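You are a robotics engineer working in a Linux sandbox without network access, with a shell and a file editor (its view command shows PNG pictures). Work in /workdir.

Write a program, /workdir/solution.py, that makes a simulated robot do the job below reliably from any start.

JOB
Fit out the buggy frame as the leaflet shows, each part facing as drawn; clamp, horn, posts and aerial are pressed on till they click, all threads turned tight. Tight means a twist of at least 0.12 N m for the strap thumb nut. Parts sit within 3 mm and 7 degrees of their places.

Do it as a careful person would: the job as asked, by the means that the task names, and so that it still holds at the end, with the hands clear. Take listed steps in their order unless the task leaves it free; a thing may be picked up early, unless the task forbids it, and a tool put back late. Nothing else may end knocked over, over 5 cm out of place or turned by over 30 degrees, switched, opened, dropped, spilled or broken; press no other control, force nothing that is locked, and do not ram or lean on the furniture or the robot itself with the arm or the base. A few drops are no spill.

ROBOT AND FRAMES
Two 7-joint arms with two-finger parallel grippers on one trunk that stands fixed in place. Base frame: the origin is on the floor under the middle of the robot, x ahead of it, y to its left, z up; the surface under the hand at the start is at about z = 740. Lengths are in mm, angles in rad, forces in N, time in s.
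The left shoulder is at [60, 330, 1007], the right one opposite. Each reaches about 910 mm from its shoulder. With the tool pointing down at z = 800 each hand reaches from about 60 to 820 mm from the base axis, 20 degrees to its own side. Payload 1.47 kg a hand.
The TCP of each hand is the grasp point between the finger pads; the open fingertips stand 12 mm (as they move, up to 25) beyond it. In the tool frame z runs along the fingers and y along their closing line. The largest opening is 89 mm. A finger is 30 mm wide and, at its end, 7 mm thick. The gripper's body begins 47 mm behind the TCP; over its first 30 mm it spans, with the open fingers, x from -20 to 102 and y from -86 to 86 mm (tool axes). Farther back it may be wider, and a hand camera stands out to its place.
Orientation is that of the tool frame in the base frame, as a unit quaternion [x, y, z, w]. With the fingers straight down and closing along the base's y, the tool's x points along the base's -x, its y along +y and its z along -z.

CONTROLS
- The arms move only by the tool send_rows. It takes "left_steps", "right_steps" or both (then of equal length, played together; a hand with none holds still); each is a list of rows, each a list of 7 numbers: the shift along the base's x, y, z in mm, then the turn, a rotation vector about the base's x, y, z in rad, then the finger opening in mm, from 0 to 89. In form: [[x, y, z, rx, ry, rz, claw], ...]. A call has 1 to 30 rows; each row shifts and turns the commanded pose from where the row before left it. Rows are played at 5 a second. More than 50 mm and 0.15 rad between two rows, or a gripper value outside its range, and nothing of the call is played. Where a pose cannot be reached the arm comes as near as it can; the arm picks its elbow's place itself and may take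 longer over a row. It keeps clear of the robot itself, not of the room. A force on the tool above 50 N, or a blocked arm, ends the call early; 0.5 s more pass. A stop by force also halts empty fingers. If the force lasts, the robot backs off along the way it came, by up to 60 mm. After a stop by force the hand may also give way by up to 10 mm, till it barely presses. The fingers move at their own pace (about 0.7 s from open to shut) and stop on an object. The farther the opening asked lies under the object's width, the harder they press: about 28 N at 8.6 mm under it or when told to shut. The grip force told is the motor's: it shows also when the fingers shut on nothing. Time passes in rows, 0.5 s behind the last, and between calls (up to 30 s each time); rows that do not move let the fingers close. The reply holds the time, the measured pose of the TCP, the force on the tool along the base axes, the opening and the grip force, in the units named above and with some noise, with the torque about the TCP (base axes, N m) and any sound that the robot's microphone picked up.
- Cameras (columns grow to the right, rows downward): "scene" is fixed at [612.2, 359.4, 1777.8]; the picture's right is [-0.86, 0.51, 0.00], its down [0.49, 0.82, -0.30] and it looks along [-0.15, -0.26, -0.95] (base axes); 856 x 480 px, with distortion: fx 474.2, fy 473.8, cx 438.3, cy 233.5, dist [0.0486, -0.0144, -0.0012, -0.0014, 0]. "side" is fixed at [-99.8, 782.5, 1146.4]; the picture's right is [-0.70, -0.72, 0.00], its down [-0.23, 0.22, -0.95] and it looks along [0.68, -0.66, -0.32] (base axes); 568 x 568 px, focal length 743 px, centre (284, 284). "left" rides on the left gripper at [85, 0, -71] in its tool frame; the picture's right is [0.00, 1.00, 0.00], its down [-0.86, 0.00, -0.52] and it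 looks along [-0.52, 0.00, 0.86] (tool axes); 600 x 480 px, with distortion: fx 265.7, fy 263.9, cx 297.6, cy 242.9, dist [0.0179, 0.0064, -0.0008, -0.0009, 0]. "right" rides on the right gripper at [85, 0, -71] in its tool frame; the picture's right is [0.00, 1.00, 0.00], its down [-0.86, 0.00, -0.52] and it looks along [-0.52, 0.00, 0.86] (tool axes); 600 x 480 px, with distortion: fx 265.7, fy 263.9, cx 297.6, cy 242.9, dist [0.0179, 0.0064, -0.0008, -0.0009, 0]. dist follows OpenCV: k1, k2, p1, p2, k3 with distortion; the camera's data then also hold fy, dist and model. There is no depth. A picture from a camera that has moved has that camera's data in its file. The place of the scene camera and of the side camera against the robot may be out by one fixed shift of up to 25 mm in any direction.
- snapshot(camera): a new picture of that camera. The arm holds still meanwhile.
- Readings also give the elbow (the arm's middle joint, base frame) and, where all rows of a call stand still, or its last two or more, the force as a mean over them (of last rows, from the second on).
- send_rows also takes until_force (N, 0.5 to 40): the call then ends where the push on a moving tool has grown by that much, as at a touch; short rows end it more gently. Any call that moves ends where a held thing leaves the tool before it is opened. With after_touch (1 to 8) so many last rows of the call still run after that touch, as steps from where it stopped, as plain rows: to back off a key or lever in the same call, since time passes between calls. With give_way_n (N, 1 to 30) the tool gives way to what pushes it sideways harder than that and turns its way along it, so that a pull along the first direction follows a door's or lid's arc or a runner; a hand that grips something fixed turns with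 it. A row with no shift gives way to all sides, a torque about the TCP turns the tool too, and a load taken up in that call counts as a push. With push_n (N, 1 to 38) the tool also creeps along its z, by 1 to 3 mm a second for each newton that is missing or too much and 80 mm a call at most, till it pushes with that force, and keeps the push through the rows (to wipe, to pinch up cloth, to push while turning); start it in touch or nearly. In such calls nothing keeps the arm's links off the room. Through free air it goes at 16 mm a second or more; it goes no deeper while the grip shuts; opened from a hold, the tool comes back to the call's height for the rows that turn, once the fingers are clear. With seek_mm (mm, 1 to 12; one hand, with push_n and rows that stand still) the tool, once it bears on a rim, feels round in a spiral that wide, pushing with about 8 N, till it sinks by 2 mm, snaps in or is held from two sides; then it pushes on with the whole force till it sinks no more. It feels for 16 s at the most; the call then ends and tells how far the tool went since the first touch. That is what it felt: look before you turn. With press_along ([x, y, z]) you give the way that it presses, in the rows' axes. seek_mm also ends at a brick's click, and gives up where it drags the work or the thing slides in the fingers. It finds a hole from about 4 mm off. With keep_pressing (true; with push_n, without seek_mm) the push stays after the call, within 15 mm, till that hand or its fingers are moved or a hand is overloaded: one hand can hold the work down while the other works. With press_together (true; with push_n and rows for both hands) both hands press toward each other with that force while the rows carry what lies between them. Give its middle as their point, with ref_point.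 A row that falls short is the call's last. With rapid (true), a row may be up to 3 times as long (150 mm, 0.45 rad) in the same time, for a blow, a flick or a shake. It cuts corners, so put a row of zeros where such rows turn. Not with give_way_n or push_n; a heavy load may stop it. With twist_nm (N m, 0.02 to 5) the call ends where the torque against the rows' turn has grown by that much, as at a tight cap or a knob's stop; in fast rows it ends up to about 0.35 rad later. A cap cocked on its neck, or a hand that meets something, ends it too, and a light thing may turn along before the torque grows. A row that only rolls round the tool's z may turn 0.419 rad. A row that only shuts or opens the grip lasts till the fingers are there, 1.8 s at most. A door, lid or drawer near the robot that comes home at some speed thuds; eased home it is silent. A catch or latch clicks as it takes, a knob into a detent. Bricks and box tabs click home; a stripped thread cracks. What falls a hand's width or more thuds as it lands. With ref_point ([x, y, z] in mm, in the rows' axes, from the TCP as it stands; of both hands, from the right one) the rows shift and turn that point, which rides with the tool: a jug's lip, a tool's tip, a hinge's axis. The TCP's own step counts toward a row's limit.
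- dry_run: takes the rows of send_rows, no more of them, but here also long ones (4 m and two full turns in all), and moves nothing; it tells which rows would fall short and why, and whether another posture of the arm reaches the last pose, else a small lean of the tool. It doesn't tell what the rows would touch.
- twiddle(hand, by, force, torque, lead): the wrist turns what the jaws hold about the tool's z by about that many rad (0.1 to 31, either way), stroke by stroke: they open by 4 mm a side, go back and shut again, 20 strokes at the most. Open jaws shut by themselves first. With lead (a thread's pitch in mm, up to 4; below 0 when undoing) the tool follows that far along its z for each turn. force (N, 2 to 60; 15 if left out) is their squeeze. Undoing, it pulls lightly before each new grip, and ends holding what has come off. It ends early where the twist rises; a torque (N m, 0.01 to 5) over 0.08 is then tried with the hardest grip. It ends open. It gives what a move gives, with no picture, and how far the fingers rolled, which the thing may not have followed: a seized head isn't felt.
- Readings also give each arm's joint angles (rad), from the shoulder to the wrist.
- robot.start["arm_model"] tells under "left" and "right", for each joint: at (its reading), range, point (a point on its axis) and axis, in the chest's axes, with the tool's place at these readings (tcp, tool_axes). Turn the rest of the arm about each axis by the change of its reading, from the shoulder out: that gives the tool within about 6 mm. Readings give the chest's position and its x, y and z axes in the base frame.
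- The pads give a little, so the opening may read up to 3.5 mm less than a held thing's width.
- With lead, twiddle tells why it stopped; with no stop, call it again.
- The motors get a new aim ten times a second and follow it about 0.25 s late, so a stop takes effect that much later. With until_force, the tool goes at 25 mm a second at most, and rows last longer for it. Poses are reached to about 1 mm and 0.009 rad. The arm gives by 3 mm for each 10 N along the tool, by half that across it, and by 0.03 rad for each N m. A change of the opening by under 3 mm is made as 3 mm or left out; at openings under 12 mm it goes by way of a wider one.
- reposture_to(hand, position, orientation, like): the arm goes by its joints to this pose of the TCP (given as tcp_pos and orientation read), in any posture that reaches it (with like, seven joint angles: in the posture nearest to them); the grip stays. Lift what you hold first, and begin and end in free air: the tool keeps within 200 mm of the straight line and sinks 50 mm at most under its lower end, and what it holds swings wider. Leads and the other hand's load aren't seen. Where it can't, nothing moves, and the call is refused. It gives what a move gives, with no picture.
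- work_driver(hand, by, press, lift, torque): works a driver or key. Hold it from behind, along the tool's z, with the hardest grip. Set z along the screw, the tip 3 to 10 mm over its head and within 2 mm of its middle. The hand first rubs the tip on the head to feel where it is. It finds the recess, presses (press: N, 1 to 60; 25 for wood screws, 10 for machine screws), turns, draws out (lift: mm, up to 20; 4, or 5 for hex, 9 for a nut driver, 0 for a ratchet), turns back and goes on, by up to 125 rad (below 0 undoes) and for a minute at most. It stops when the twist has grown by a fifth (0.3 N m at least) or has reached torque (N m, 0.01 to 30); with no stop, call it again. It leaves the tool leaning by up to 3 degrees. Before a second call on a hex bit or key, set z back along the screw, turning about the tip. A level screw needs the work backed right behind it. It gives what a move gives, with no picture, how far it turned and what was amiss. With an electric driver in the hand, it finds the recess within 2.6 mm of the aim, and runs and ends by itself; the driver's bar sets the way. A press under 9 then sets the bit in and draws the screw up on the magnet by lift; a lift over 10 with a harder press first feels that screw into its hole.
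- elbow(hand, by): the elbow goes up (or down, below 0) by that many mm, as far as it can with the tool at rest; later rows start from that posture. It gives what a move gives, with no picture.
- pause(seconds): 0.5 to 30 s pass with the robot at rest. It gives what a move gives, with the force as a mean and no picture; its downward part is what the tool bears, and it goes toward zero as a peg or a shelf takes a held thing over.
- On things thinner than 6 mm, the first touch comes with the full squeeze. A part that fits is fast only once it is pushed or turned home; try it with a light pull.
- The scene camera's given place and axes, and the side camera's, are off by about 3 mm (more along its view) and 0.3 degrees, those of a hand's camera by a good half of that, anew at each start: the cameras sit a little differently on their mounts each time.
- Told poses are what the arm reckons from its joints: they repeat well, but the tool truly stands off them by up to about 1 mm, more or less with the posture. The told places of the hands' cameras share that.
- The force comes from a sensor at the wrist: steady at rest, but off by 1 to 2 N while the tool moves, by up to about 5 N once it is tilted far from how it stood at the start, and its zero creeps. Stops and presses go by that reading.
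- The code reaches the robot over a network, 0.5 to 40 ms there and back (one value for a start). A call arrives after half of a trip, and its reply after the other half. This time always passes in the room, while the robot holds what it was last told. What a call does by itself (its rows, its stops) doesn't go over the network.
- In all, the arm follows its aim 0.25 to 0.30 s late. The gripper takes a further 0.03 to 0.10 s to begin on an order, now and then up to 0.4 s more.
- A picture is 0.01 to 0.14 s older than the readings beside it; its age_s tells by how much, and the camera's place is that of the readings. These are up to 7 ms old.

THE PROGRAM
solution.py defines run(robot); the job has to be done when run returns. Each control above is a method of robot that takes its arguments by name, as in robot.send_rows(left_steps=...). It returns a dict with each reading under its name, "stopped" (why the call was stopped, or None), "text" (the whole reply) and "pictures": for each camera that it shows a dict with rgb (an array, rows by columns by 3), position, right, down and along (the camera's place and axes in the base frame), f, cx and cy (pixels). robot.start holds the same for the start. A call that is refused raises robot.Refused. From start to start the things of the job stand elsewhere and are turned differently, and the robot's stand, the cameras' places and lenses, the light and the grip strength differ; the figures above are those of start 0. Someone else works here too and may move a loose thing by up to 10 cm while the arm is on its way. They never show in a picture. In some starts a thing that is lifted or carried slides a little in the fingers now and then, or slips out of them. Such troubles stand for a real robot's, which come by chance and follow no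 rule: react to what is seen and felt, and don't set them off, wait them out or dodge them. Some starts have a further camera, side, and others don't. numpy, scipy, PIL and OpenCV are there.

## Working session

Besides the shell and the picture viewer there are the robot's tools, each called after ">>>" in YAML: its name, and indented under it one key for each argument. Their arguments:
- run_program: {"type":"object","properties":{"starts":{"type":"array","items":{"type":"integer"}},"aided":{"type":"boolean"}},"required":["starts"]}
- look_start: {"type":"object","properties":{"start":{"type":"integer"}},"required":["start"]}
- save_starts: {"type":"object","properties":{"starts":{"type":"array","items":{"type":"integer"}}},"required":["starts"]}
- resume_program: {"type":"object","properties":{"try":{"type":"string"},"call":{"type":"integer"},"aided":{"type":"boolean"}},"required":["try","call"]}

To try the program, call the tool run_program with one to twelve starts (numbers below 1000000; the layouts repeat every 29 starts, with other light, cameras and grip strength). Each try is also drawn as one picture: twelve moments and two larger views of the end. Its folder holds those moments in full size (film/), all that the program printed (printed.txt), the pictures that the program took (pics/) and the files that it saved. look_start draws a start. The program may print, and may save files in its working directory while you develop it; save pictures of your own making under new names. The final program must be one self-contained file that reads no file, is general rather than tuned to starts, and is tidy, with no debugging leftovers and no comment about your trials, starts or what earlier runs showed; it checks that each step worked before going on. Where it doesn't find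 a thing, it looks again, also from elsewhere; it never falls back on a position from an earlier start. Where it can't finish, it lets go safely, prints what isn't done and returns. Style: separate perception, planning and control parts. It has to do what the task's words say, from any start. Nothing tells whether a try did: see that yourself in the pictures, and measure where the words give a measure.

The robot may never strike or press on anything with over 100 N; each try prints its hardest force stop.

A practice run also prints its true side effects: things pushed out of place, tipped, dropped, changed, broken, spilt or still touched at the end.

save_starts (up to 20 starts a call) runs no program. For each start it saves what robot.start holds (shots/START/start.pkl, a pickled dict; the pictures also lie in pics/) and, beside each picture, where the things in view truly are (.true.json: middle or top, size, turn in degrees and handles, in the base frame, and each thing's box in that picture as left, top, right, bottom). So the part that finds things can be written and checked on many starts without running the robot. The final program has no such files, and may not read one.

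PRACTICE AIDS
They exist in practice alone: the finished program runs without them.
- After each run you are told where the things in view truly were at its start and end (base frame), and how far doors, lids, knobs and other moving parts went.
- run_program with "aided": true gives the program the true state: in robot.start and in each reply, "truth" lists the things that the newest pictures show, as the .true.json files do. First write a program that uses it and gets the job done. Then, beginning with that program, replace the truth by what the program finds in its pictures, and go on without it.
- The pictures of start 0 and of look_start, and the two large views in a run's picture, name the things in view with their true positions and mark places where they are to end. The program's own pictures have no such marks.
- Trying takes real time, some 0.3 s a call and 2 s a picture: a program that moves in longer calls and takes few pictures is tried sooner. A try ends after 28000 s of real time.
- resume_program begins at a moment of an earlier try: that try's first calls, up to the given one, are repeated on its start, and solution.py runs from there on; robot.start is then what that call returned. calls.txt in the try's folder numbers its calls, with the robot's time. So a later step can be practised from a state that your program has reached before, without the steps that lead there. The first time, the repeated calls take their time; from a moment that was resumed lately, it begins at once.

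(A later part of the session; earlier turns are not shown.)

```bash
cd /workdir; cat dev/src/d_search.py
```

```text
@dataclass(eq=False)
class Thing:
    name: str
    place: np.ndarray = None
    score: float = 0.0
    seated: bool = False

    @property
    def kind(self):
        return KINDS[self.name]

    @property
    def body(self):
        return self.kind.shape, self.place

    @property
    def middle(self):
        return carry(self.place, self.kind.shape.middle)

    @property
    def down(self):
        """Of the directions that may point down as it rests, the one that comes nearest to that."""
        return min(np.vstack(self.kind.downs), key=lambda down: down @ self.place[2, :3])

    @property
    def fallen(self):
        """Whether it lies otherwise than is to be expected."""
        return (self.kind.downs[:self.kind.usual] @ self.down).max() < 0.99

    def nearest(self, seat):
        """Of the like poses at a seat, the one that it is turned most like."""
        return min(self.kind.variants(seat), key=lambda place: angle_between(place, self.place))

    def misfit(self, seat):
        """How far it is off a seat: in mm at its middle, and as the angles of its lean and its turn."""
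        nearest = self.nearest(seat)
        lean = np.arccos(np.clip(seat[:3, 2] @ self.place[:3, 2], -1, 1))
        twist = abs(yaw_of(inverse(nearest) @ self.place)) * (self.kind.turns != ROUND)
        return np.linalg.norm(self.middle - carry(nearest, self.kind.shape.middle)), lean, twist

    def lookalikes(self):
        """The thing in other poses that are easily mistaken for its own."""
        axes, shape = self.place[:3, :3], self.kind.shape
        places = [turned(self.place, angle * axes @ self.down, self.middle) for angle in (np.pi, np.pi / 2)]
        if axes[2, 2] < -0.9 or (axes[2, 2] > 0.9 and self.kind.two_faced):
            places.append(turned(self.place, np.pi * axes[:, 0], self.middle))
        if shape.radius > 45:
            places += [shifted(self.place, by * axes[:, np.ptp(shape.corners, axis=0).argmax()]) for by in (11, -11)]
        return [Thing(self.name, place) for place in places]


def likeness(shape, places, view, span=0.0):
    """Of poses with one middle, slid level by up to span, the one most like the view in colour.

    Gives that likeness, from 0 to 1, and the pose.
    """
    middle = carry(places[0], shape.middle)
    sight, distance = unit(middle - view.eye), np.linalg.norm(middle - view.eye)
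    first = unit(np.cross(view.place[:3, 1], sight))
    pitch = max(shape.grain, 0.7 * distance / view.focal[0])
    inner = int(shape.radius / np.sqrt(max(1 - (shape.radius / distance) ** 2, 0.4)) / pitch) + 4
    slide = int(span / pitch)
    ticks = np.arange(-inner - slide, inner + slide + 1) * pitch
    grid = middle + ticks[None, :, None] * first + ticks[:, None, None] * np.cross(sight, first)
    core = grid[slide:len(grid) - slide, slide:len(grid) - slide]
    rays = unit(core - view.eye).reshape(-1, 3)
    seen = view.read(view.open, grid)
    matches = {colour: seen * view.read(view.match(COLOUR_NAMES[colour]), grid) + (1 - seen) * 0.4
               for colour in set(shape.colours)}
    best = -1.0, places[0]
    for place in places:
        _, colours, bodies = cast([(shape, place)], view.eye, rays)
        colours = np.where(bodies == 0, colours, -1).reshape(core.shape[:2])
        scores, total = 0, 1e-9
        for colour, match in matches.items():
            patch = np.uint8(colours == colour)
            if patch.any():
                ring = cv2.dilate(patch, np.ones((3, 3)), iterations=3) * (colours < 0)
                weight = np.sqrt(patch.sum())
                template = patch / patch.sum() - 0.7 * ring / max(ring.sum(), 1)
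                scores += weight * cv2.matchTemplate(match, np.float32(template), cv2.TM_CCORR)
                total += weight
        scores = np.atleast_2d(scores / total)
        row, column = np.unravel_index(scores.argmax(), scores.shape)
        if scores.max() > best[0]:
            ray = grid[inner + row, inner + column] - view.eye
            best = scores.max(), shifted(place, view.eye + ray * (middle[2] - view.eye[2]) / ray[2] - middle)
    return best


def best_views(points, views, most):
    """The views that show the points best: whole, near and from above."""
    merits = []
    for view in views:
        sight = points.mean(0) - view.eye
        shown = view.read(view.open, points[None]).mean() * (sight @ view.place[:3, 2] > 0)
        merits.append((shown > 0.4) * shown ** 3 * -sight[2] / (sight @ sight))
    return [views[i] for i in np.argsort(merits)[::-1][:most] if merits[i] > 0]


def few_points(shape, place, count=40):
    return carry(place, shape.skin[::len(shape.skin) // count + 1])


LYING = (3, 3, 0.2, 0.002, 0.002, 0.08)
LEANING = (3, 3, 4, 0.2, 0.2, 0.1)


def preference(views, first, second, others):
    """How clearly the views show the first bodies rather than the second ones, from -1 to 1."""
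    votes = [np.zeros(1)]
    for view in views:
        mask = view.covered(first + second, 0) * view.open
        stride = int(np.sqrt(mask.sum() / 3000)) + 1
        mask = mask[::stride, ::stride] > 0
        if mask.any():
            rays, colours = view.rays(stride * np.argwhere(mask)[:, ::-1]), np.zeros((2, *mask.shape), int)
            for image, bodies in zip(colours, (first, second)):
                image[mask] = cast(bodies + others, view.eye, rays)[1]
            differ = cv2.morphologyEx(np.uint8(colours[0] != colours[1]), cv2.MORPH_OPEN, np.ones((2, 2))) > 0
            matches = np.take_along_axis(np.array([view.match(name)[::stride, ::stride] for name in PALETTE]),
                                         colours, 0)
            votes.append((matches[0] - matches[1])[differ])
    votes = np.hstack(votes)
    return votes.sum() / (np.abs(votes).sum() + 0.03 * len(votes) + 5)


def judged(thing, views, others, freedom, expected=False):
    """The thing fitted to the views together, with a score from 0 to 1 for its outline and colours.

    If it is expected there, like colours round it do not count against it.
    """
    shape = thing.kind.shape
    fit = fit_pose(shape, thing.place, views, freedom, [view.gripper + others for view in views],
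                   slack=0.7 * (len(views) > 1))
    colours = np.mean([likeness(shape, [fit.place], view)[0] for view in views])
    if expected and colours < 0.7:
        colours = max(colours, 0.7 * preference(views, [(shape, fit.place)], [], others))
    plain = fit.place[2, 2] < -0.9 and not thing.kind.two_faced  # a plain underside fits almost any face
    odds = 0.85 if plain else 1.0
    return Thing(thing.name, fit.place, odds * np.sqrt(fit.share * max(colours, 0)))


def triangulated(thing, views):
    """A thing's pose, moved to where the lines of sight to it meet."""
    shape, normal, pull = thing.kind.shape, 0.002 * np.eye(3), np.zeros(3)
    for view in views:
        sight = unit(carry(likeness(shape, [thing.place], view, 25)[1], shape.middle) - view.eye)
        across = np.eye(3) - np.outer(sight, sight)
        normal, pull = normal + across, pull + across @ (view.eye - thing.middle)
    return shifted(thing.place, np.linalg.solve(normal, pull))


def leaning(lying, views, others, level):
    """A thing that was fitted as lying flat, or a pose leaning on others that the views show better."""
    shape, best, tilts = lying.kind.shape, lying, [np.zeros(3)]
    if shape.radius < 30:
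        tilts += [angle * turn(Z * way * np.pi / 3) @ X for angle in (0.35, 0.8) for way in range(6)]
    for start, tilt in itertools.product((lying.place, triangulated(lying, views)), tilts):
        thing = Thing(lying.name, turned(start, tilt, carry(start, shape.middle)))
        for _ in range(2):
            thing = judged(thing, views, others, LEANING, True)
        lowest = carry(thing.place, shape.corners)[:, 2].min()
        if thing.score > max(best.score, lying.score + 0.04) and lowest > level - 1.5:
            best = thing
    return best if best is lying else likeliest(best, best.lookalikes(), views, others, LEANING)


def likeliest(best, rivals, views, others, freedom):
    """A fitted thing, or the one of its rivals that the views clearly show better."""
    for rival in rivals:
        rival = judged(rival, views, others, freedom, True)
        lead, needed = rival.score - best.score, 0.3 * (best.place[2, 2] > -0.9)
        if lead > -0.15 and 3 * lead + preference(views, [rival.body], [best.body], others) > needed:
            best = rival
    return best


def fit_held(thing, view, pads, others):
    """Fits a thing that is held at a point between the pads, and may have slid down or tipped there."""
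    line = view.tool[:3, 1]
    down = unit(line * line[2] - Z)
    pivot, choices = carry(inverse(thing.place), pads), []
    for slide, tip in ((0, 0), (4.5, 0), (9, 0), (14, 0), (0, 0.35), (0, -0.35), (0, 0.7), (0, -0.7)):
        if tip and max(choice[1].share for choice in choices) > 0.4:
            break
        start = shifted(turned(thing.place, tip * line, pads), slide * down)
        axes = np.array([np.cross(line, down), line, down]).T if slide else view.tool[:3, :3]
        freedom = (0.5, 0.6, 1.5, 0.012, 0.02, 0.015) if slide else (1.5, 0.6, 0.15, 0.012, 0.05, 0.015)
        fit = fit_pose(thing.kind.shape, start, [view], freedom, [view.gripper + others], axes, pivot, 10)
        aside = (carry(fit.place, pivot) - carry(start, pivot)) @ axes[:, 0]
        doubt = 0.02 * aside ** 2 + (0.12 + 0.005 * slide if slide else 0.3 * bool(tip))
        choices.append((fit.share - doubt, fit))
    return max(choices, key=lambda choice: choice[0])[1]


class Chart:
    """A grid of square cells over the table."""

    def __init__(self, cell):
        self.cell, self.corner = cell, np.array([120.0, -760.0])
        self.size = int(900 / cell), int(1380 / cell)
        self.centres = self.corner + cell * (np.dstack(np.indices(self.size)) + 0.5)

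    def index(self, points):
        cells = ((points[..., :2] - self.corner) / self.cell).astype(int)
        return np.clip(cells[..., 0], 0, self.size[0] - 1), np.clip(cells[..., 1], 0, self.size[1] - 1)

    def at_level(self, level):
        return np.dstack([self.centres, np.broadcast_to(level, self.size)])

    def grown(self, image, by):
        width = 2 * int(round(by / self.cell)) + 1
        return cv2.dilate(image, cv2.getStructuringElement(cv2.MORPH_ELLIPSE, (width, width)))

    def blurred(self, image, by):
        return cv2.GaussianBlur(image, (0, 0), by / self.cell)

    def heights(self, bodies, level):
        """The height of the highest body over each cell."""
        heights = np.full(self.size, level, np.float32)
        solids = [carry(place, np.vstack([s.bottom, s.top])) for shape, place in bodies for s in shape.solids]
        for corners in sorted(solids, key=lambda corners: corners[:, 2].max()):
            cells = np.rint(16 * ((corners[:, :2] - self.corner) / self.cell - 0.5)).astype(np.int32)
            cv2.fillConvexPoly(heights, cv2.convexHull(cells[:, ::-1].copy()), corners[:, 2].max(), shift=4)
        return heights

    def shrunk(self, image, by):
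        return image.max() - self.grown(image.max() - image, by)

    def patches(self, image, area):
        """The connected patches of an image that are larger than area."""
        _, labels, stats, _ = cv2.connectedComponentsWithStats(image, connectivity=4)
        return image * (stats[labels, cv2.CC_STAT_AREA] * self.cell ** 2 > area)

    def around(self, point, radius):
        return np.float32(np.linalg.norm(self.centres - point[:2], axis=-1) < radius)


ROUGH, FINE = Chart(4.0), Chart(1.0)
CLUTTER = 45  # the height taken for things that are not known


def search(name, rests, views, region, levels, known, most):
    """Things of a kind that the views show in a region of the rough chart, the likeliest first.

    levels holds the height that a thing would rest at over each cell, known the other bodies.
    """
    kind, guesses = KINDS[name], []
    shape = kind.shape
    alike = GREYS if kind.key in GREYS else [kind.key]
    unknown = [view.open * (1 - view.covered(known, 1, alike)) for view in views]
    evidences = {}
    for down in rests:
        lying = kind.resting(down, 0, 0, 0, 0)
        keyed = carry(lying, shape.skin[shape.skin_colours == COLOUR_NAMES.index(kind.key)])
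        height = 5 * round(np.median(keyed[:, 2]) / 5)
        if height not in evidences:
            grid = ROUGH.at_level(levels + height)
            evidences[height] = region * (
                sum(view.read(view.match(kind.key) * mask, grid) for view, mask in zip(views, unknown))
                / np.maximum(sum(view.read(view.open, grid) for view in views), 1))
        reach = np.linalg.norm(carry(lying, shape.corners)[:, :2], axis=1).max()
        spread = max(0.8 * np.sqrt(keyed[:, :2].var(0).sum()), 5)
        bumps = ROUGH.blurred(evidences[height], spread) - ROUGH.blurred(evidences[height], 2 * spread)
        peaks = np.argwhere((bumps == ROUGH.grown(bumps, 8)) & (bumps > max(0.02, 0.15 * bumps.max())))
        period = 2 * np.pi
        if abs(unit(down)[2]) > 0.999:
            period /= kind.turns if kind.turns < ROUND else np.inf
        yaws = np.linspace(0, period, int(period * reach / (3 * shape.grain)) + 1, endpoint=False)
        for cell in sorted(map(tuple, peaks), key=lambda cell: -bumps[cell])[:most]:
            places = [kind.resting(down, *ROUGH.centres[cell], levels[cell], yaw) for yaw in yaws]
            span = 0.4 * reach + np.hypot(*keyed.mean(0)[:2]) + 8
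            for view in best_views(few_points(shape, places[0]), views, 2):
                score, place = likeness(shape, places, view, span)
                guesses.append(Thing(name, place, score))
    guesses.sort(key=lambda thing: -thing.score)
    found = []
    for guess in guesses[:6]:
        near = best_views(few_points(shape, guess.place), views, 3)
        if near and guess.score > max(0.25, 0.6 * guesses[0].score):
            fits = sorted((judged(guess, [view], known, LYING) for view in near), key=lambda thing: -thing.score)
            found.append(Thing(name, fits[0].place, np.mean([thing.score for thing in fits[:2]])))
    return sorted(found, key=lambda thing: -thing.score)


def overlap(a, b):
    """The share of the smaller of two things that lies in or at the other, as seen from above."""
    a, b = sorted((a, b), key=lambda thing: thing.kind.shape.radius)
    hull = cv2.convexHull(np.float32(carry(b.place, b.kind.shape.corners)[:, :2]))
    return np.mean([cv2.pointPolygonTest(hull, (x, y), False) > 0 for x, y, _ in few_points(*a.body)])


class Scene:
    """What is known of the table and of the things on it."""

    def __init__(self, views, level):
        self.level, self.things, self.leaflets = level, [], []
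        self.lost = {}  # for each name, the places where such a thing went missing
        self.unknown = np.full(ROUGH.size, level, np.float32)
        self.bare = self.bare_table(views)
        self.top = cv2.fillConvexPoly(np.zeros_like(self.bare), cv2.convexHull(cv2.findNonZero(self.bare)), 1)

    def bodies(self, *without):
        return [thing.body for thing in self.things if thing not in without]

    def named(self, *names):
        return [thing for thing in self.things if thing.name in names]

    def forget(self, thing):
        self.things.remove(thing)
        self.lost.setdefault(thing.name, []).append(thing.middle)

    def seat(self, step):
        """Where a step's part has to end; the horn goes where the servo really sits."""
        if step.name == "horn":
            servo = self.named("servo")[0].place
            return pose(carry(servo, SPLINE), self.named("frame")[0].place[:3, :3])
        return self.named("frame")[0].place @ step.seat

    def shown(self, views, images):
        """The cells where images of the views mostly say yes."""
        grid = ROUGH.at_level(self.level)
        seen = sum(view.read(view.open, grid) for view in views)
        return np.uint8(sum(view.read(view.open * image, grid) for view, image in zip(views, images))
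                        > 0.4 * np.maximum(seen, 1))

    def bare_table(self, views):
        """The cells where the views show the table, or where known things hide it."""
        bare = self.shown(views, [np.maximum(view.match("table") - view.match("white"),
                                             view.covered(self.bodies() + self.leaflets, 3)) for view in views])
        return ROUGH.patches(cv2.morphologyEx(bare, cv2.MORPH_OPEN, np.ones((3, 3))), 1e5)

    def spot(self, wanted, views, region, least, usual=True):
        """Those of the wanted things (names, repeated as often as they occur) that the views show."""
        wanted, known = list(wanted), self.bodies()
        bases = self.named("rack", "cradle") if usual else self.things
        levels = ROUGH.heights([thing.body for thing in bases], self.level)
        found = [thing for name in dict.fromkeys(wanted) for thing in search(
            name, KINDS[name].rests[:KINDS[name].usual if usual else None], views, region, levels, known, 8)]
        spotted = []
        for thing in sorted(found, key=lambda thing: -thing.score):
            rivals = spotted + [other for other in self.things if other.kind.key == thing.kind.key]
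            if thing.name in wanted and thing.score > least and all(overlap(thing, other) < 0.3 for other in rivals):
                wanted.remove(thing.name)
                spotted.append(thing)
        return spotted

    def add(self, things):
        """Takes things in; they account for what was not known where they lie."""
        self.things += things
        explained = ROUGH.grown(ROUGH.heights([thing.body for thing in things], 0), 20) > 0
        self.unknown[explained & (self.unknown <= self.level + CLUTTER)] = self.level
        return things

    def find(self, wanted, views, region, least, usual=True):
        """Takes in those of the wanted things that the views show."""
        return self.add(self.spot(wanted, views, region, least, usual))

    def take_stock(self, views):
        """Finds the frame, the stands and then the parts: first where they are usually laid out."""
        for name in ("frame", "rack", "cradle"):
            self.find([name], views, self.top, 0.45)
        self.find_leaflets(views)
        self.map_table(views)
        racked = ROUGH.heights([thing.body for thing in self.named("rack")], 0) > 0
        self.find([name for name in self.missing() if name in RACKED], views, racked, 0.45)
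        for rack, stay in itertools.product(self.named("rack"), self.named(*STAYS)[:1]):
            x, y, _ = carry(inverse(rack.place), stay.middle)
            from_stay = flat_pose(x, y, 0, np.pi * (y < 0)) @ pose((-np.sign(x * y) * SOCKET[0], -SOCKET[1], 0))
            self.things.append(Thing("holders", rack.place @ from_stay))
        for frame in self.named("frame"):
            near = self.usable * ROUGH.around(frame.middle, 460)
            near *= np.abs(ROUGH.centres[..., 1] - frame.middle[1]) < 380
            for region, least in ((near, 0.6), (self.usable, 0.65), (near, 0.5)):
                self.find(self.missing(), views, region, least)
        self.map_table(views)

    def missing(self):
        names = [step.name for step in STEPS]
        for thing in self.named(*names):
            names.remove(thing.name)
        return names

    def find_leaflets(self, views):
        """Finds the leaflets' stands, each by a straight stretch of the near edge of all that is paper."""
        paper = self.shown(views, [view.match("white") * (1 - view.covered(self.bodies(), 3)) for view in views])
        paper = ROUGH.grown(ROUGH.shrunk(ROUGH.grown(paper * ROUGH.shrunk(self.top, 20), 12), 20), 8)
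        paper = ROUGH.patches(paper, 22000)
        columns = np.flatnonzero(paper.any(0))
        front = ROUGH.at_level(self.level)[paper.argmax(0)[columns], columns]
        while len(front):
            lines = []
            for yaw in np.radians(np.arange(-30, 30, 0.5)):
                depth, along, _ = (front @ turn(Z * yaw)).T
                near = depth[np.maximum(6 - np.abs(depth - depth[:, None]), 0).sum(1).argmax()]
                on = np.flatnonzero(np.abs(depth - near) < 6)
                on = max(np.split(on, np.flatnonzero(np.diff(along[on]) > 60) + 1), key=len)
                lines.append(((6 - np.abs(depth[on] - near)).sum(), yaw, near, on, along[on]))
            _, yaw, near, on, along = max(lines, key=lambda line: line[0])
            if len(on) * ROUGH.cell < 120:
                break
            self.leaflets.append((leaflet_shape(along.min() - 4, along.max() + 4),
                                  pose(self.level * Z, turn(Z * yaw)) @ pose((near - 4) * X)))
            front = np.delete(front, np.s_[on[0]:on[-1] + 1], 0)

    def map_table(self, views):
        """Marks where things may lie, and guesses the height of all that is not known."""
        self.bare = self.bare_table(views)
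        self.usable = ROUGH.grown(ROUGH.shrunk(ROUGH.grown(self.bare, 44), 44), 16)
        self.unknown = np.float32(self.level + CLUTTER * (1 - self.bare) * ROUGH.shrunk(self.top, 20))
        for shape, place in self.leaflets:
            depth, along, _ = carry(inverse(place), ROUGH.at_level(self.level)).transpose(2, 0, 1)
            under = (depth > 0) & (along > shape.lows[0, 1]) & (along < shape.highs[0, 1])
            self.unknown[under] = self.level + np.minimum(10 + LEAFLET_SLOPE * depth[under], LEAFLET_HEIGHT)
            self.usable[under] = 0

    def ground(self, thing):
        """The heights of the table and of the larger things that a thing might lie on."""
        larger = [other for other in self.things if other.kind.shape.radius > thing.kind.shape.radius]
        return ROUGH.heights([other.body for other in larger if thing.fallen or other.name != "holders"], self.level)

    def unsettled(self, thing):
        """Whether a thing is at the edge of another, so that it may lean."""
        ground, skin = self.ground(thing), carry(thing.place, thing.kind.shape.skin)
        cells, heights = ROUGH.index(skin), skin[:, 2]
        return ((heights - ROUGH.grown(ground, 4)[cells]).min() < -2
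                or (heights - ground[cells])[heights < heights.min() + 3].max() > 5)

    def refit(self, thing, views):
        """Brings a thing's pose up to date from close views, its lean too if there are several."""
        others = self.bodies(thing)
        best = judged(thing, views, others, LYING, True)
        rivals = best.lookalikes()
        if best.score < 0.5:
            rivals += search(thing.name, thing.kind.rests, views, ROUGH.around(thing.middle, 30),
                             self.ground(thing), others, 2)[:2]
        best = likeliest(best, rivals, views, others, LYING)
        if len(views) > 1:
            best = leaning(best, views, others, self.level)
        if best.score < 0.38 or any(overlap(best, twin) > 0.5 for twin in self.named(thing.name) if twin is not thing):
            return False
        thing.place, thing.score = best.place, best.score
        return True

    def review(self, view, centre, *without):
        """Follows the loose things round a point that have moved, and forgets those that are gone."""
        for thing in self.named("rack", "cradle", *(step.name for step in STEPS)):
            if thing.seated or thing in without or np.linalg.norm(thing.middle - centre) > 160:
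                continue
            nearer = [other.body for other in self.things
                      if other is not thing and other.middle[2] > thing.middle[2] - 3]
            shown = view.read(view.open * (1 - view.covered(nearer, 0)), few_points(*thing.body)[None]).mean()
            if shown > 0.75 and likeness(thing.kind.shape, [thing.place], view, 8)[0] < 0.2:
                note("    review:", thing.name, "has moved")  # DEV
                self.forget(thing)
                self.find([thing.name], [view], ROUGH.around(thing.middle, 130), 0.55)

    def move_frame(self, place):
        """Moves the frame to a pose, and all that is seated on it."""
        change = place @ inverse(self.named("frame")[0].place)
        for thing in self.things:
            if thing.seated or thing.name == "frame":
                thing.place = change @ thing.place
```

```bash
cd /workdir; cat dev/src/e_planning.py
```

```text
# ======================================================================================
# Planning
# ======================================================================================

DOWN = np.diag([-1.0, 1.0, -1.0])
SPAN = 638  # how far the wrist is taken from the shoulder, a little short of the stretched arm
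PARK = np.array([290.0, 630.0, 1030.0])  # where the left hand waits; the right one mirrors it


def tool_pose(position, yaw, lean=(0, 0, 0)):
    """A pose of the tool: turned by yaw from straight down, then leant by a rotation vector."""
    return pose(position, turn(lean) @ turn(Z * yaw) @ DOWN)


def wrist_of(tools):
    return tools[..., :3, 3] - 250 * tools[..., :3, 2]


def lean_and_yaw(tool):
    across = np.cross(-Z, tool[:3, 2])
    lean = unit(across) * np.arccos(np.clip(-tool[2, 2], -1, 1))
    return lean, yaw_of(turn(-lean) @ tool[:3, :3] @ DOWN)


class Arm:
    """The kinematics of one arm, in the postures that keep its elbow up."""

    def __init__(self, start, side):
        model = start["arm_model"][side]
        chest = pose(start["chest position"], np.array(start["chest axes"]).T)
        self.at = np.array(model["at"])
        self.low, self.high = (np.array(model["range"]) + [0.12, -0.12]).T
        self.points = carry(chest, model["point"])
        self.axes = unit(np.array(model["axis"]) @ chest[:3, :3].T)
        self.tool = chest @ pose(model["tcp"], np.array(model["tool_axes"]).T)
        self.shoulder = self.points[0]
        self.sense = np.sign(self.axes[0, 2])
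        self.barred = []  # poses of the tool that the arm did not get to

    def forward(self, angles):
        """For many postures the tool's pose, and a point on each joint's axis and that axis."""
        moved = np.tile(np.eye(4), (len(angles), 1, 1))
        points, axes = [], []
        for point, axis, by in zip(self.points, self.axes, (angles - self.at).T):
            points.append(moved[:, :3, :3] @ point + moved[:, :3, 3])
            axes.append(moved[:, :3, :3] @ axis)
            step = np.tile(np.eye(4), (len(angles), 1, 1))
            step[:, :3, :3] = turn(np.outer(by, axis))
            step[:, :3, 3] = point - step[:, :3, :3] @ point
            moved = moved @ step
        return moved @ self.tool, np.stack(points, 1), np.stack(axes, 1)

    def bearing(self, tools):
        """The direction from the shoulder to the wrist."""
        wrist = wrist_of(tools) - self.shoulder
        return np.arctan2(wrist[..., 1], wrist[..., 0])

    def solve(self, tools, span=SPAN):
        """For many poses of the tool: the joint angles, and if they serve."""
        angles = np.tile([0, 0.1, 0, 1.7, 0, 1.2, 0], (len(tools), 1)).astype(float)
        angles[:, 0] = self.sense * self.bearing(tools)
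        facing = np.arctan2(tools[:, 0, 1], -tools[:, 1, 1])
        angles[:, 6] = angles[:, 0] - self.sense * facing
        free = [0, 1, 3, 4, 5, 6]
        for _ in range(16):
            reached, points, axes = self.forward(angles)
            miss = np.hstack([tools[:, :3, 3] - reached[:, :3, 3],
                              300 * rotvec_of(tools[:, :3, :3] @ reached[:, :3, :3].transpose(0, 2, 1))])
            rates = np.dstack([np.cross(axes, reached[:, None, :3, 3] - points), 300 * axes])[:, free]
            step = np.linalg.solve(rates @ rates.transpose(0, 2, 1) + 100 * np.eye(6),
                                   rates @ miss[..., None])[..., 0]
            angles[:, free] += step / np.maximum(np.abs(step).max(1, keepdims=True) / 0.5, 1)
        angles[:, 6] = wrapped(angles[:, 6])
        good = ((np.abs(miss).max(1) < 0.5) & np.all((angles > self.low) & (angles < self.high), 1)
                & (angles[:, 3] < 2.9) & (angles[:, 5] > 0.3) & (np.abs(angles[:, 4]) < 2.0)
                & (np.linalg.norm(points[:, 5] - self.shoulder, axis=1) < span))
        return angles, good

    def misgivings(self, tools):
        """A cost for poses near the trunk, near the other arm as it waits, or like one that was not reached."""
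        wrists, other = wrist_of(tools)[..., :2], self.shoulder[:2] * (1, -1)
        line = PARK[:2] * np.sign(other) - other
        along = np.clip((wrists - other) @ line / (line @ line), 0, 1)
        room = np.linalg.norm(wrists - other - along[..., None] * line, axis=-1)
        costs = np.where((room < 180) | (wrists[..., 0] < 90), np.inf, np.maximum(260 - room, 0) / 12)
        for barred in self.barred:
            off = np.abs(tools - barred)
            costs += np.where(off[..., :3, 3].max(-1) < 70,
                              np.where(off[..., :3, :3].max((-1, -2)) < 0.25, np.inf, 4), 0)
        return costs

    def winding(self, start, angles, goal, goal_angles):
        """The change of yaw from start to goal that keeps the last joint within its range."""
        rough = (self.sense * (angles[6] - goal_angles[6])
                 + wrapped(self.bearing(goal) - self.bearing(start)))
        return rough + wrapped(lean_and_yaw(goal)[1] - lean_and_yaw(start)[1] - rough)


def between(start, goal, winding=None, step=40.0):
    """Poses of the tool, one for each row, that lead evenly from start to goal."""
    (lean, yaw), (last_lean, last_yaw) = lean_and_yaw(start), lean_and_yaw(goal)
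    winding = wrapped(last_yaw - yaw) if winding is None else winding
    shift, tilt = goal[:3, 3] - start[:3, 3], last_lean - lean
    swing = np.hypot(winding, np.linalg.norm(tilt)) + 0.5 * np.linalg.norm(tilt)
    count = int(np.ceil(max(np.linalg.norm(shift) / step, swing / 0.14) - 1e-4))
    return [tool_pose(start[:3, 3] + k * shift, yaw + k * winding, lean + k * tilt)
            for k in np.arange(1, count + 1) / max(count, 1)]


PLAY = 12    # how much wider than a thing the fingers come to it
RELEASE = 4  # and leave it


def pinch_grips(shape, point, line, width, ways, cost):
    """The grips at one pinch with the fingers pointing these ways: (tool's pose, width, how poor it is)."""
    skin = shape.skin[::len(shape.skin) // 400 + 1]
    for along, side in itertools.product(ways, (1, -1)):
        axes = np.array([np.cross(side * line, along), side * line, along]).T
        local = (skin - point) @ axes
        wide = local[np.abs(local[:, 1]) > width / 2 + 0.8]
        for depth, offset in itertools.product((4.5, 6, 7.5, 11), (0, 6, -6, 9, -9, 11, -11)):
            tcp = np.array([offset, 0, depth - fingertip(width)])
            if np.any((np.abs(wide[:, 0] - offset) < 17.5) & (wide[:, 2] < depth + 1.5)):
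                continue
            behind = local[local[:, 2] < tcp[2] - 40] - tcp
            if min(part.distance(behind, 6).min(initial=6) for part in (PALM, CASING)) >= 6:
                shallow = max(8 - min(depth - 1.8, 14.4 - abs(offset)), 0)
                yield pose(point + axes @ tcp, axes), width, cost + 0.5 * shallow + 0.05 * abs(offset) - 0.02 * depth


@functools.cache
def square_grips(name, spare=False):
    """The grips, in a thing's axes, whose pads lie square on it: at its usual pinches or at its spare ones."""
    kind, grips = KINDS[name], []
    for number, (point, line, width) in enumerate(kind.spares if spare else kind.pinches):
        line = unit(line)
        ways = turn(np.outer(np.radians(np.arange(0, 360, 10)), line)) @ (-Z if abs(line[2]) < 0.9 else X)
        grips += pinch_grips(kind.shape, point, line, width, ways, 8 if spare else number)
    return grips


def skew_grips(thing, cramped):
    """Grips that close askew on a thing as it lies: good for fetching it, not for seating it.

    For a cramped place they are also off centre, and close not quite level.
    """
    kind, up, grips = thing.kind, thing.place[2, :3], []
    shifts = list(itertools.product((0, 9, -9, 17, -17), (0, 0.2, -0.2))) if cramped else [(0, 0)]
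    for point, square, _ in kind.pinches:
        if abs(unit(square) @ up) > 0.3:
            continue
        most = 90 if kind.turns == ROUND and abs(up[2]) > 0.9 else 45
        for skew in np.radians(np.arange(-most, most + 1, 7.5)):
            across = turn(up * skew) @ unit(np.cross(up, square))
            line, offsets = np.cross(across, up), kind.shape.skin - point
            extent = offsets[np.abs(offsets @ across) < 20] @ line
            ways = turn(np.outer(np.radians(np.arange(-60, 61, 10 if cramped else 5)), line)) @ -up
            for aside, roll in shifts:
                width, rolled = np.ptp(extent) + 2 * abs(aside), turn(across * roll)
                middle = point + line * (aside + (extent.max() + extent.min()) / 2) + up * abs(roll) * (width / 2 + 7)
                if width < 80 and abs(roll) * width < 7:
                    grips += pinch_grips(kind.shape, middle, rolled @ line, width, ways @ rolled.T,
                                         3 * abs(skew) + 0.5 * abs(aside))
    return grips


def spread(solids, spacing):
    """Points on the faces and edges of solids, about so far apart."""
    shape = Shape(solids, spacing / 4)
    points = np.vstack([shape.edge_points, shape.skin])
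    points = points[np.argsort(np.linalg.norm(wrapped(points, spacing), axis=1))]
    return np.vstack([shape.corners, points[np.unique(np.round(points / spacing), axis=0, return_index=True)[1]]])


class Terrain:
    """The heights of all that the gripper has to keep clear of."""

    FINGERS = np.vstack([FINGER.corners, FINGER.edge_points[::3]])
    LINKS = spread(LINK.solids, 12)
    BODY = spread(PALM.solids + CASING.solids + [peg("white", 0, 0, -290, -185, 55, sides=12)], 12)

    def __init__(self, scene, *without):
        unknown = cv2.resize(scene.unknown, FINE.size[::-1], interpolation=cv2.INTER_NEAREST)
        self.heights = np.maximum(FINE.heights(scene.bodies(*without), scene.level), unknown)
        self.near, self.middling, self.wide = (cv2.dilate(self.heights, np.ones((size, size), np.uint8))
                                               for size in (3, 7, 17))

    @staticmethod
    def over(heights, tools, points):
        """For each pose of the tool, how high its lowest point is over the heights."""
        points = points @ tools[:, :3, :3].transpose(0, 2, 1) + tools[:, None, :3, 3]
        return (points[..., 2] - heights[FINE.index(points)]).min(1)

    def clearances(self, tools, openings, for_fingers, for_body):
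        """How far the fingers, and the rest of the gripper, are over the heights given for them."""
        openings = np.broadcast_to(openings, len(tools))
        tips = np.c_[0 * openings, openings / 2, fingertip(openings)][:, None]
        fingers, links = (np.hstack([points + tips, (points + tips) * (1, -1, 1)])
                          for points in (self.FINGERS, self.LINKS))
        return (self.over(for_fingers, tools, fingers),
                np.minimum(self.over(for_body, tools, links), self.over(for_body, tools, self.BODY)))

    def gaps(self, tools, opening):
        """How far the whole gripper is over all that is near it."""
        return np.minimum(*self.clearances(tools, opening, self.wide, self.wide))

    def admits(self, tools, widths, play, tight=False):
        """Whether the gripper can close at these poses, and come there with its fingers opened by play."""
        heights, spare = ((self.heights, self.middling), 0.3) if tight else ((self.near, self.wide), 1.0)
        good = np.ones(len(tools), bool)
        for back, wider in ((0, 0), (0, play), (12, play), (30, play), (60, play)):
            some = np.flatnonzero(good)
            fingers, body = self.clearances(tools[some] @ pose(-back * Z), np.minimum(widths[some] + wider, 89),
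                                            *heights)
            good[some] = (fingers > 0.8 * spare) & (body > 5 * spare)
        return good

    def room(self, tool, width):
        """By how much the fingers can open round a thing at this pose; 0 if they hardly can."""
        return next((play for play in (PLAY, 8, 6, RELEASE)
                     if self.admits(tool[None], np.array([width]), play, tight=True)), 0)


@dataclass
class Leg:
    """One pick and put: by which hand, with which grip, and from and to which poses of the thing."""
    side: str
    grip: np.ndarray
    width: float
    source: np.ndarray
    target: np.ndarray
    cost: float
    square: bool
    last: bool = True


class Stances:
    """For one arm and each grip, the best of some poses of a thing; closely checked only on demand."""

    def __init__(self, planner, side, places, play, extra=0.0, seating=False):
        self.arm, self.places, self.play = planner.arms[side], np.array(places), play
        self.terrain, self.grips, self.widths = planner.terrain, planner.grips, planner.widths
        tools = self.places[:, None] @ planner.grips
        tilt = np.arccos(np.clip(-tools[..., 2, 2], -1, 1))
        roll = np.abs(tools[..., 2, 1])
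        span = np.linalg.norm(wrist_of(tools) - self.arm.shoulder, axis=-1)
        lowest = (tools[..., 2, 3] + fingertip(planner.widths) * tools[..., 2, 2] - 13.5 * np.abs(tools[..., 2, 0])
                  - planner.widths / 2 * roll)
        good = ((tilt < (1.6 if planner.thing.fallen else 1.25)) & (tools[..., 2, 0] > -0.7)
                & (span < 730) & (span > 170) & (lowest > planner.scene.level))
        slant = tilt + 2 * roll
        costs = 3 * slant + seating * (2 * slant + 20 * np.maximum(slant - 0.36, 0)) + np.reshape(extra, (-1, 1))
        costs += 15 * np.maximum(tilt - 1.25, 0)
        costs += np.maximum(span - 640, 0) / 60 + np.maximum(300 - span, 0) / 40 + self.arm.misgivings(tools)
        self.costs = np.where(good, costs, np.inf)
        self.sure = np.zeros(self.costs.shape, bool)
        for failed in planner.shunned:
            off = np.abs(tools - failed)
            self.costs += 3 * ((off[..., :3, 3].max(-1) < 30) & (off[..., :3, :3].max((-1, -2)) < 0.25))

    def prefer(self, tool, extra):
        """Makes those poses cheaper that are turned like the tool."""
        self.costs += extra + 0.25 * (3 - np.einsum("pij,gjk,ik->pg", self.places[:, :3, :3],
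                                                    self.grips[:, :3, :3], tool[:3, :3], optimize=True))

    def check(self, grips):
        """Tries the cheapest poses for these grips against the terrain and the arm's reach."""
        doubtful = np.where(self.sure[:, grips], np.inf, self.costs[:, grips])
        doubtful[np.argsort(np.argsort(doubtful, 0), 0) >= 4] = np.inf
        known = np.where(self.sure[:, grips], self.costs[:, grips], np.inf).min(0)
        at, by = np.nonzero(np.isfinite(doubtful) & (doubtful <= known))
        by = grips[by]
        tools = self.places[at] @ self.grips[by]
        good = self.terrain.admits(tools, self.widths[by], min(self.play, 6), tight=True)
        for poses, span in ((tools, SPAN), (tools + pose(40 * Z) - np.eye(4), SPAN), (tools @ pose(-60 * Z), SPAN + 8)):
            if good.any():
                good[good] = self.arm.solve(poses[good], span)[1]
        self.sure[at, by] = True
        self.costs[at[~good], by[~good]] = np.inf
        self.costs[at[good], by[good]] += 4 * ~self.terrain.admits(tools[good], self.widths[by[good]], self.play)


class Planner:
    """Chooses hands, grips and resting places that take a thing to its seat."""

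    def __init__(self, hands, scene, thing, step=None, shunned=(), grips="square"):
        """shunned are poses of the tool that went wrong before; grips is "square", "skew" or "cramped"."""
        self.scene, self.thing, self.step, self.shunned = scene, thing, step, shunned
        self.square = square = grips == "square"
        self.holder = next((hand for hand in hands.values() if hand.thing is thing), None)
        self.arms = {side: hand.arm for side, hand in hands.items() if self.holder in (None, hand)}
        self.terrain = Terrain(scene, thing)
        spares = square_grips(thing.name, True) if thing.fallen and not self.holder else []
        if self.holder:
            choice = [(inverse(self.holder.hold), self.holder.width, 0.0)]
        else:
            choice = ([] if square else skew_grips(thing, grips == "cramped")) or square_grips(thing.name)
        self.grips, self.widths, self.costs = map(np.array, zip(*choice, *spares))
        self.spare = np.arange(len(self.grips)) >= len(choice)
        sources = thing.kind.variants(thing.place) if square and not self.holder else [thing.place]
        self.picks = self.stances(sources, PLAY)
        for side, picks in self.picks.items():
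            picks.prefer(hands[side].tool, 1.0 * hands[side].parked)
            if self.holder:
                picks.costs[:], picks.sure[:] = 0, True

    def stances(self, *details):
        return {side: Stances(self, side, *details) for side in self.arms}

    def seats(self):
        """The stances at the seat. A spare grip makes nothing fast; a nut is turned on the tool's axis."""
        seats = self.stances(self.thing.kind.variants(self.scene.seat(self.step)), RELEASE, 0, True)
        off_axis = np.linalg.norm(self.grips[:, :2, 3] + 15 * self.grips[:, :2, 2], axis=1)
        askew = ((self.grips[:, 2, 2] > -0.997) | (off_axis > 2)) & (self.step.fastening == "thread")
        for stances in seats.values():
            stances.costs[:, askew | (self.spare & bool(self.step.fastening))] = np.inf
        return seats

    def leg(self, picks, puts):
        """The cheapest leg from one of the picks to one of the puts."""
        while True:
            totals = {side: self.costs + picks[side].costs.min(0) + puts[side].costs.min(0) for side in self.arms}
            side = min(totals, key=lambda side: totals[side].min())
            order = np.argsort(totals[side])[:min(40, np.isfinite(totals[side]).sum())]
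            if not len(order):
                return None
            ends = picks[side], puts[side]
            chosen = [end.costs[:, order[0]].argmin() for end in ends]
            doubtful = [end for end, at in zip(ends, chosen) if not end.sure[at, order[0]]]
            if not doubtful:
                source, target = (end.places[at] for end, at in zip(ends, chosen))
                return Leg(side, self.grips[order[0]], self.widths[order[0]], source, target,
                           totals[side][order[0]], self.square)
            doubtful[0].check(order)

    def spots(self):
        """Some free places on the table, the handiest first."""
        scene = self.scene
        free = scene.bare * ROUGH.shrunk(scene.top, 12) * (scene.unknown <= scene.level)
        free[ROUGH.heights(scene.bodies(self.thing), scene.level) > scene.level] = 0
        room = cv2.distanceTransform(free, cv2.DIST_L2, 5) * ROUGH.cell - max(self.thing.kind.shape.radius, 22)
        bound = scene.seat(self.step)[1, 3] if self.step else self.thing.middle[1]
        handy = np.array([420.0, 0.7 * bound + 0.3 * self.thing.middle[1]])
        costs = np.linalg.norm(ROUGH.centres - handy, axis=-1) + 10 * np.maximum(30 - room, 0)
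        shoulder = np.abs(next(iter(self.arms.values())).shoulder[:2])
        costs += 3 * np.maximum(360 - np.linalg.norm(np.abs(ROUGH.centres) - shoulder, axis=-1), 0)
        costs[room <= 8] = np.inf
        for _ in range(5):
            if np.isfinite(costs.min()):
                spot = ROUGH.centres[np.unravel_index(costs.argmin(), costs.shape)]
                costs[ROUGH.around(spot, 70) > 0] = np.inf
                yield spot

    def stop(self, down, stands, spot):
        """The best leg to a rest at a spot; its cost includes the leg from there to the seat.

        A stand is how the thing is let go: the direction that points down, the height, and a cost.
        """
        kind, level, yaws, dead_end = self.thing.kind, self.scene.level, np.arange(12) * np.pi / 6, None
        puts = self.stances([kind.resting(tipped, *spot, level + drop, yaw)
                             for yaw in yaws for tipped, drop, _ in stands],
                            RELEASE, [cost for _ in yaws for _, _, cost in stands])
        while leg := self.leg(self.picks, puts):
            leg.last = False
            if self.holder:
                return leg
            number = np.abs(puts[leg.side].places - leg.target).sum((1, 2)).argmin() // len(stands)
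            rested = kind.resting(down, *spot, level, yaws[number])
            onward = self.leg(self.stances(kind.variants(rested), PLAY), self.seats)
            leg.cost += onward.cost if onward else 100
            changed = angle_between(self.thing.nearest(rested), self.thing.place) > 0.8
            if onward or (changed and unit(down) @ self.step.seat[2, :3] > -0.5):
                return leg
            dead_end = dead_end or leg
            for put in puts.values():
                put.costs[number * len(stands):(number + 1) * len(stands)] = np.inf
        return dead_end

    def relay(self):
        """A leg that leaves the thing on the table as near as can be to how it is seated."""
        kind, spots, best = self.thing.kind, list(self.spots()), None
        for down in sorted(kind.rests, key=lambda down: unit(down) @ self.step.seat[2, :3]):
            loose = [(tipped, drop, 2 * number + 1.3 * drop) for drop in (0, 3, 7)
                     for number, tipped in enumerate([down] + kind.tipped(down, self.thing.down))]
            for spot, stands in itertools.product(spots, (loose[:1], loose)):
                best = min(filter(None, [best, self.stop(down, stands, spot)]), key=lambda leg: leg.cost, default=None)
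                if best and best.cost < 15:
                    break
            if best and not 29.5 < best.cost < 100:
                break
        return best

    def fetch(self):
        """A leg that brings the thing to a handy place on the table, if it can with the same side down."""
        downs = [self.thing.down] + ([self.grips[0, :3, 2]] if self.holder else [])
        stands = list(itertools.product((0, 4, 12, 25) if self.holder else (0,), np.arange(8) * np.pi / 4))
        for down, spot in itertools.product(downs, self.spots()):
            puts = [self.thing.kind.resting(down, *spot, self.scene.level + drop, yaw) for drop, yaw in stands]
            if leg := self.leg(self.picks, self.stances(puts, RELEASE, [2 * drop for drop, _ in stands])):
                leg.last = False
                return leg
        return None

    def plan(self):
        """The next leg: straight to the seat, unless that is awkward and a stop on the way makes it easy."""
        if not self.square:
            return self.fetch()
        direct = self.leg(self.picks, self.seats)
        if direct and direct.cost < (25 if self.holder else 11.5):
            return direct
        relay = self.relay()
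        return direct if direct and (not relay or direct.cost < relay.cost + 2) else relay


def vantage(hands, terrain, point, distance, earlier):
    """The handiest side and pose of the tool to see a point from, other than from earlier places."""
    best = np.inf, None, None
    for hand in hands:
        outward = unit(np.cross(point - hand.arm.shoulder, Z))
        tools = np.array([tool_pose(point, yaw, lean * outward) for yaw in np.arange(12) * np.pi / 6
                          for lean in (0, 0.3, 0.6)])
        eyes = point - distance * tools[:, :3, :3] @ unit((-0.35, 0, 1))
        tools[:, :3, 3] = eyes - tools[:, :3, :3] @ hand.camera.mount[:3, 3]
        sights = point + np.linspace(0.3, 1, 12)[:, None, None] * (eyes - point)
        angles, good = hand.arm.solve(tools)
        good &= terrain.gaps(tools, 89) > 20
        good &= np.all(sights[..., 2] > terrain.heights[FINE.index(sights)], 0)
        costs = np.abs(angles - hand.angles).max(1) + hand.parked + 6 * (1 + tools[:, 2, 2])
        costs += hand.arm.misgivings(tools)
        for eye in earlier:
            costs += 12 * np.maximum(0.6 - np.linalg.norm(unit(eyes - point) - unit(eye - point), axis=1), 0)
        costs[~good] = np.inf
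        best = min(best, (costs.min(), hand, tools[costs.argmin()]), key=lambda choice: choice[0])
    return best[1:]


def over_crown(arm, crown):
    """The steepest pose of the tool in reach that has the near end of the shut fingertips on a point."""
    reach = crown - arm.shoulder
    tools = np.array([tool_pose(crown, np.arctan2(reach[1], reach[0]), lean * unit(np.cross(reach, Z)))
                      @ pose((-10, 0, 0.7 - fingertip(0))) for lean in np.arange(0, 0.6, 0.05)])
    return tools[arm.solve(tools + pose(40 * Z) - np.eye(4))[1].argmax()]


def rows_along(corners):
    """Poses of the tool, one for each row, through corners given as (pose, change of yaw to it)."""
    return [tool for (start, _), (goal, winding) in zip(corners, corners[1:])
            for tool in between(start, goal, winding)]


def scrape(tools, openings, load, terrain):
    """By how much the gripper and its load come too near the things, going through these poses."""
    halves = np.array(tools[-1:] + [half for a, b in zip(tools, tools[1:]) for half in between(a, b, step=14)])
    gaps = np.min([terrain.gaps(halves, opening) for opening in openings], 0)
    if load is not None:
        gaps = np.minimum(gaps, terrain.over(terrain.wide, halves, load))
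    aside = np.minimum(*(np.linalg.norm(halves[:, :2, 3] - end[:2, 3], axis=1)
                         + 100 * np.abs(halves[:, :3, :3] - end[:3, :3]).max((1, 2)) for end in (tools[0], tools[-1])))
    return np.where(aside > 2, np.minimum(18, 4 + aside / 2) - gaps, 0).max(initial=0)


def ways(arm, start, angles, goal, openings, load, terrain):
    """Lists of poses that lead from start to goal over the things and round the leaflets, the best first."""
    winding = arm.winding(start, angles, goal, arm.solve(goal[None])[0][0])
    (lean, yaw), (last_lean, _) = lean_and_yaw(start), lean_and_yaw(goal)
    queue, allowed = [], np.inf
    for rise, pull, slant in itertools.product((0, 25, 50, 80, 120, 170, 230), (0, 70, 150, 250), (0, 1)):
        cruise = min(start[2, 3], goal[2, 3]) + rise
        ends = [np.r_[tool[:2, 3], max(tool[2, 3], cruise)] for tool in (start, goal)]
        inner = [end + unit((arm.shoulder - end) * (1, 0.3, 0)) * min(pull, max(end[0] - 380, 0)) for end in ends]
        corners = [(start, 0)] + [(tool_pose(place, yaw, lean), 0) for place in (ends[0], inner[0])[slant:]]
        corners += [(tool_pose(place, yaw + winding, last_lean), by)
                    for place, by in ((inner[1], winding), (ends[1], 0))[:2 - slant]] + [(goal, 0)]
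        if pull or not slant:
            tools = rows_along(corners) or [goal]
            heapq.heappush(queue, (len(tools) + slant, len(queue), None, tools))
    while queue:
        cost, number, closeness, tools = heapq.heappop(queue)
        if closeness is None:
            closeness = scrape([start] + tools, openings, load, terrain)
            cost += 5 * closeness + 50 * (~arm.solve(np.array(tools), SPAN + 8)[1]).sum()
            heapq.heappush(queue, (cost, number, closeness, tools))
        elif closeness < allowed:
            allowed = min(allowed, closeness + 3)
            yield tools
```

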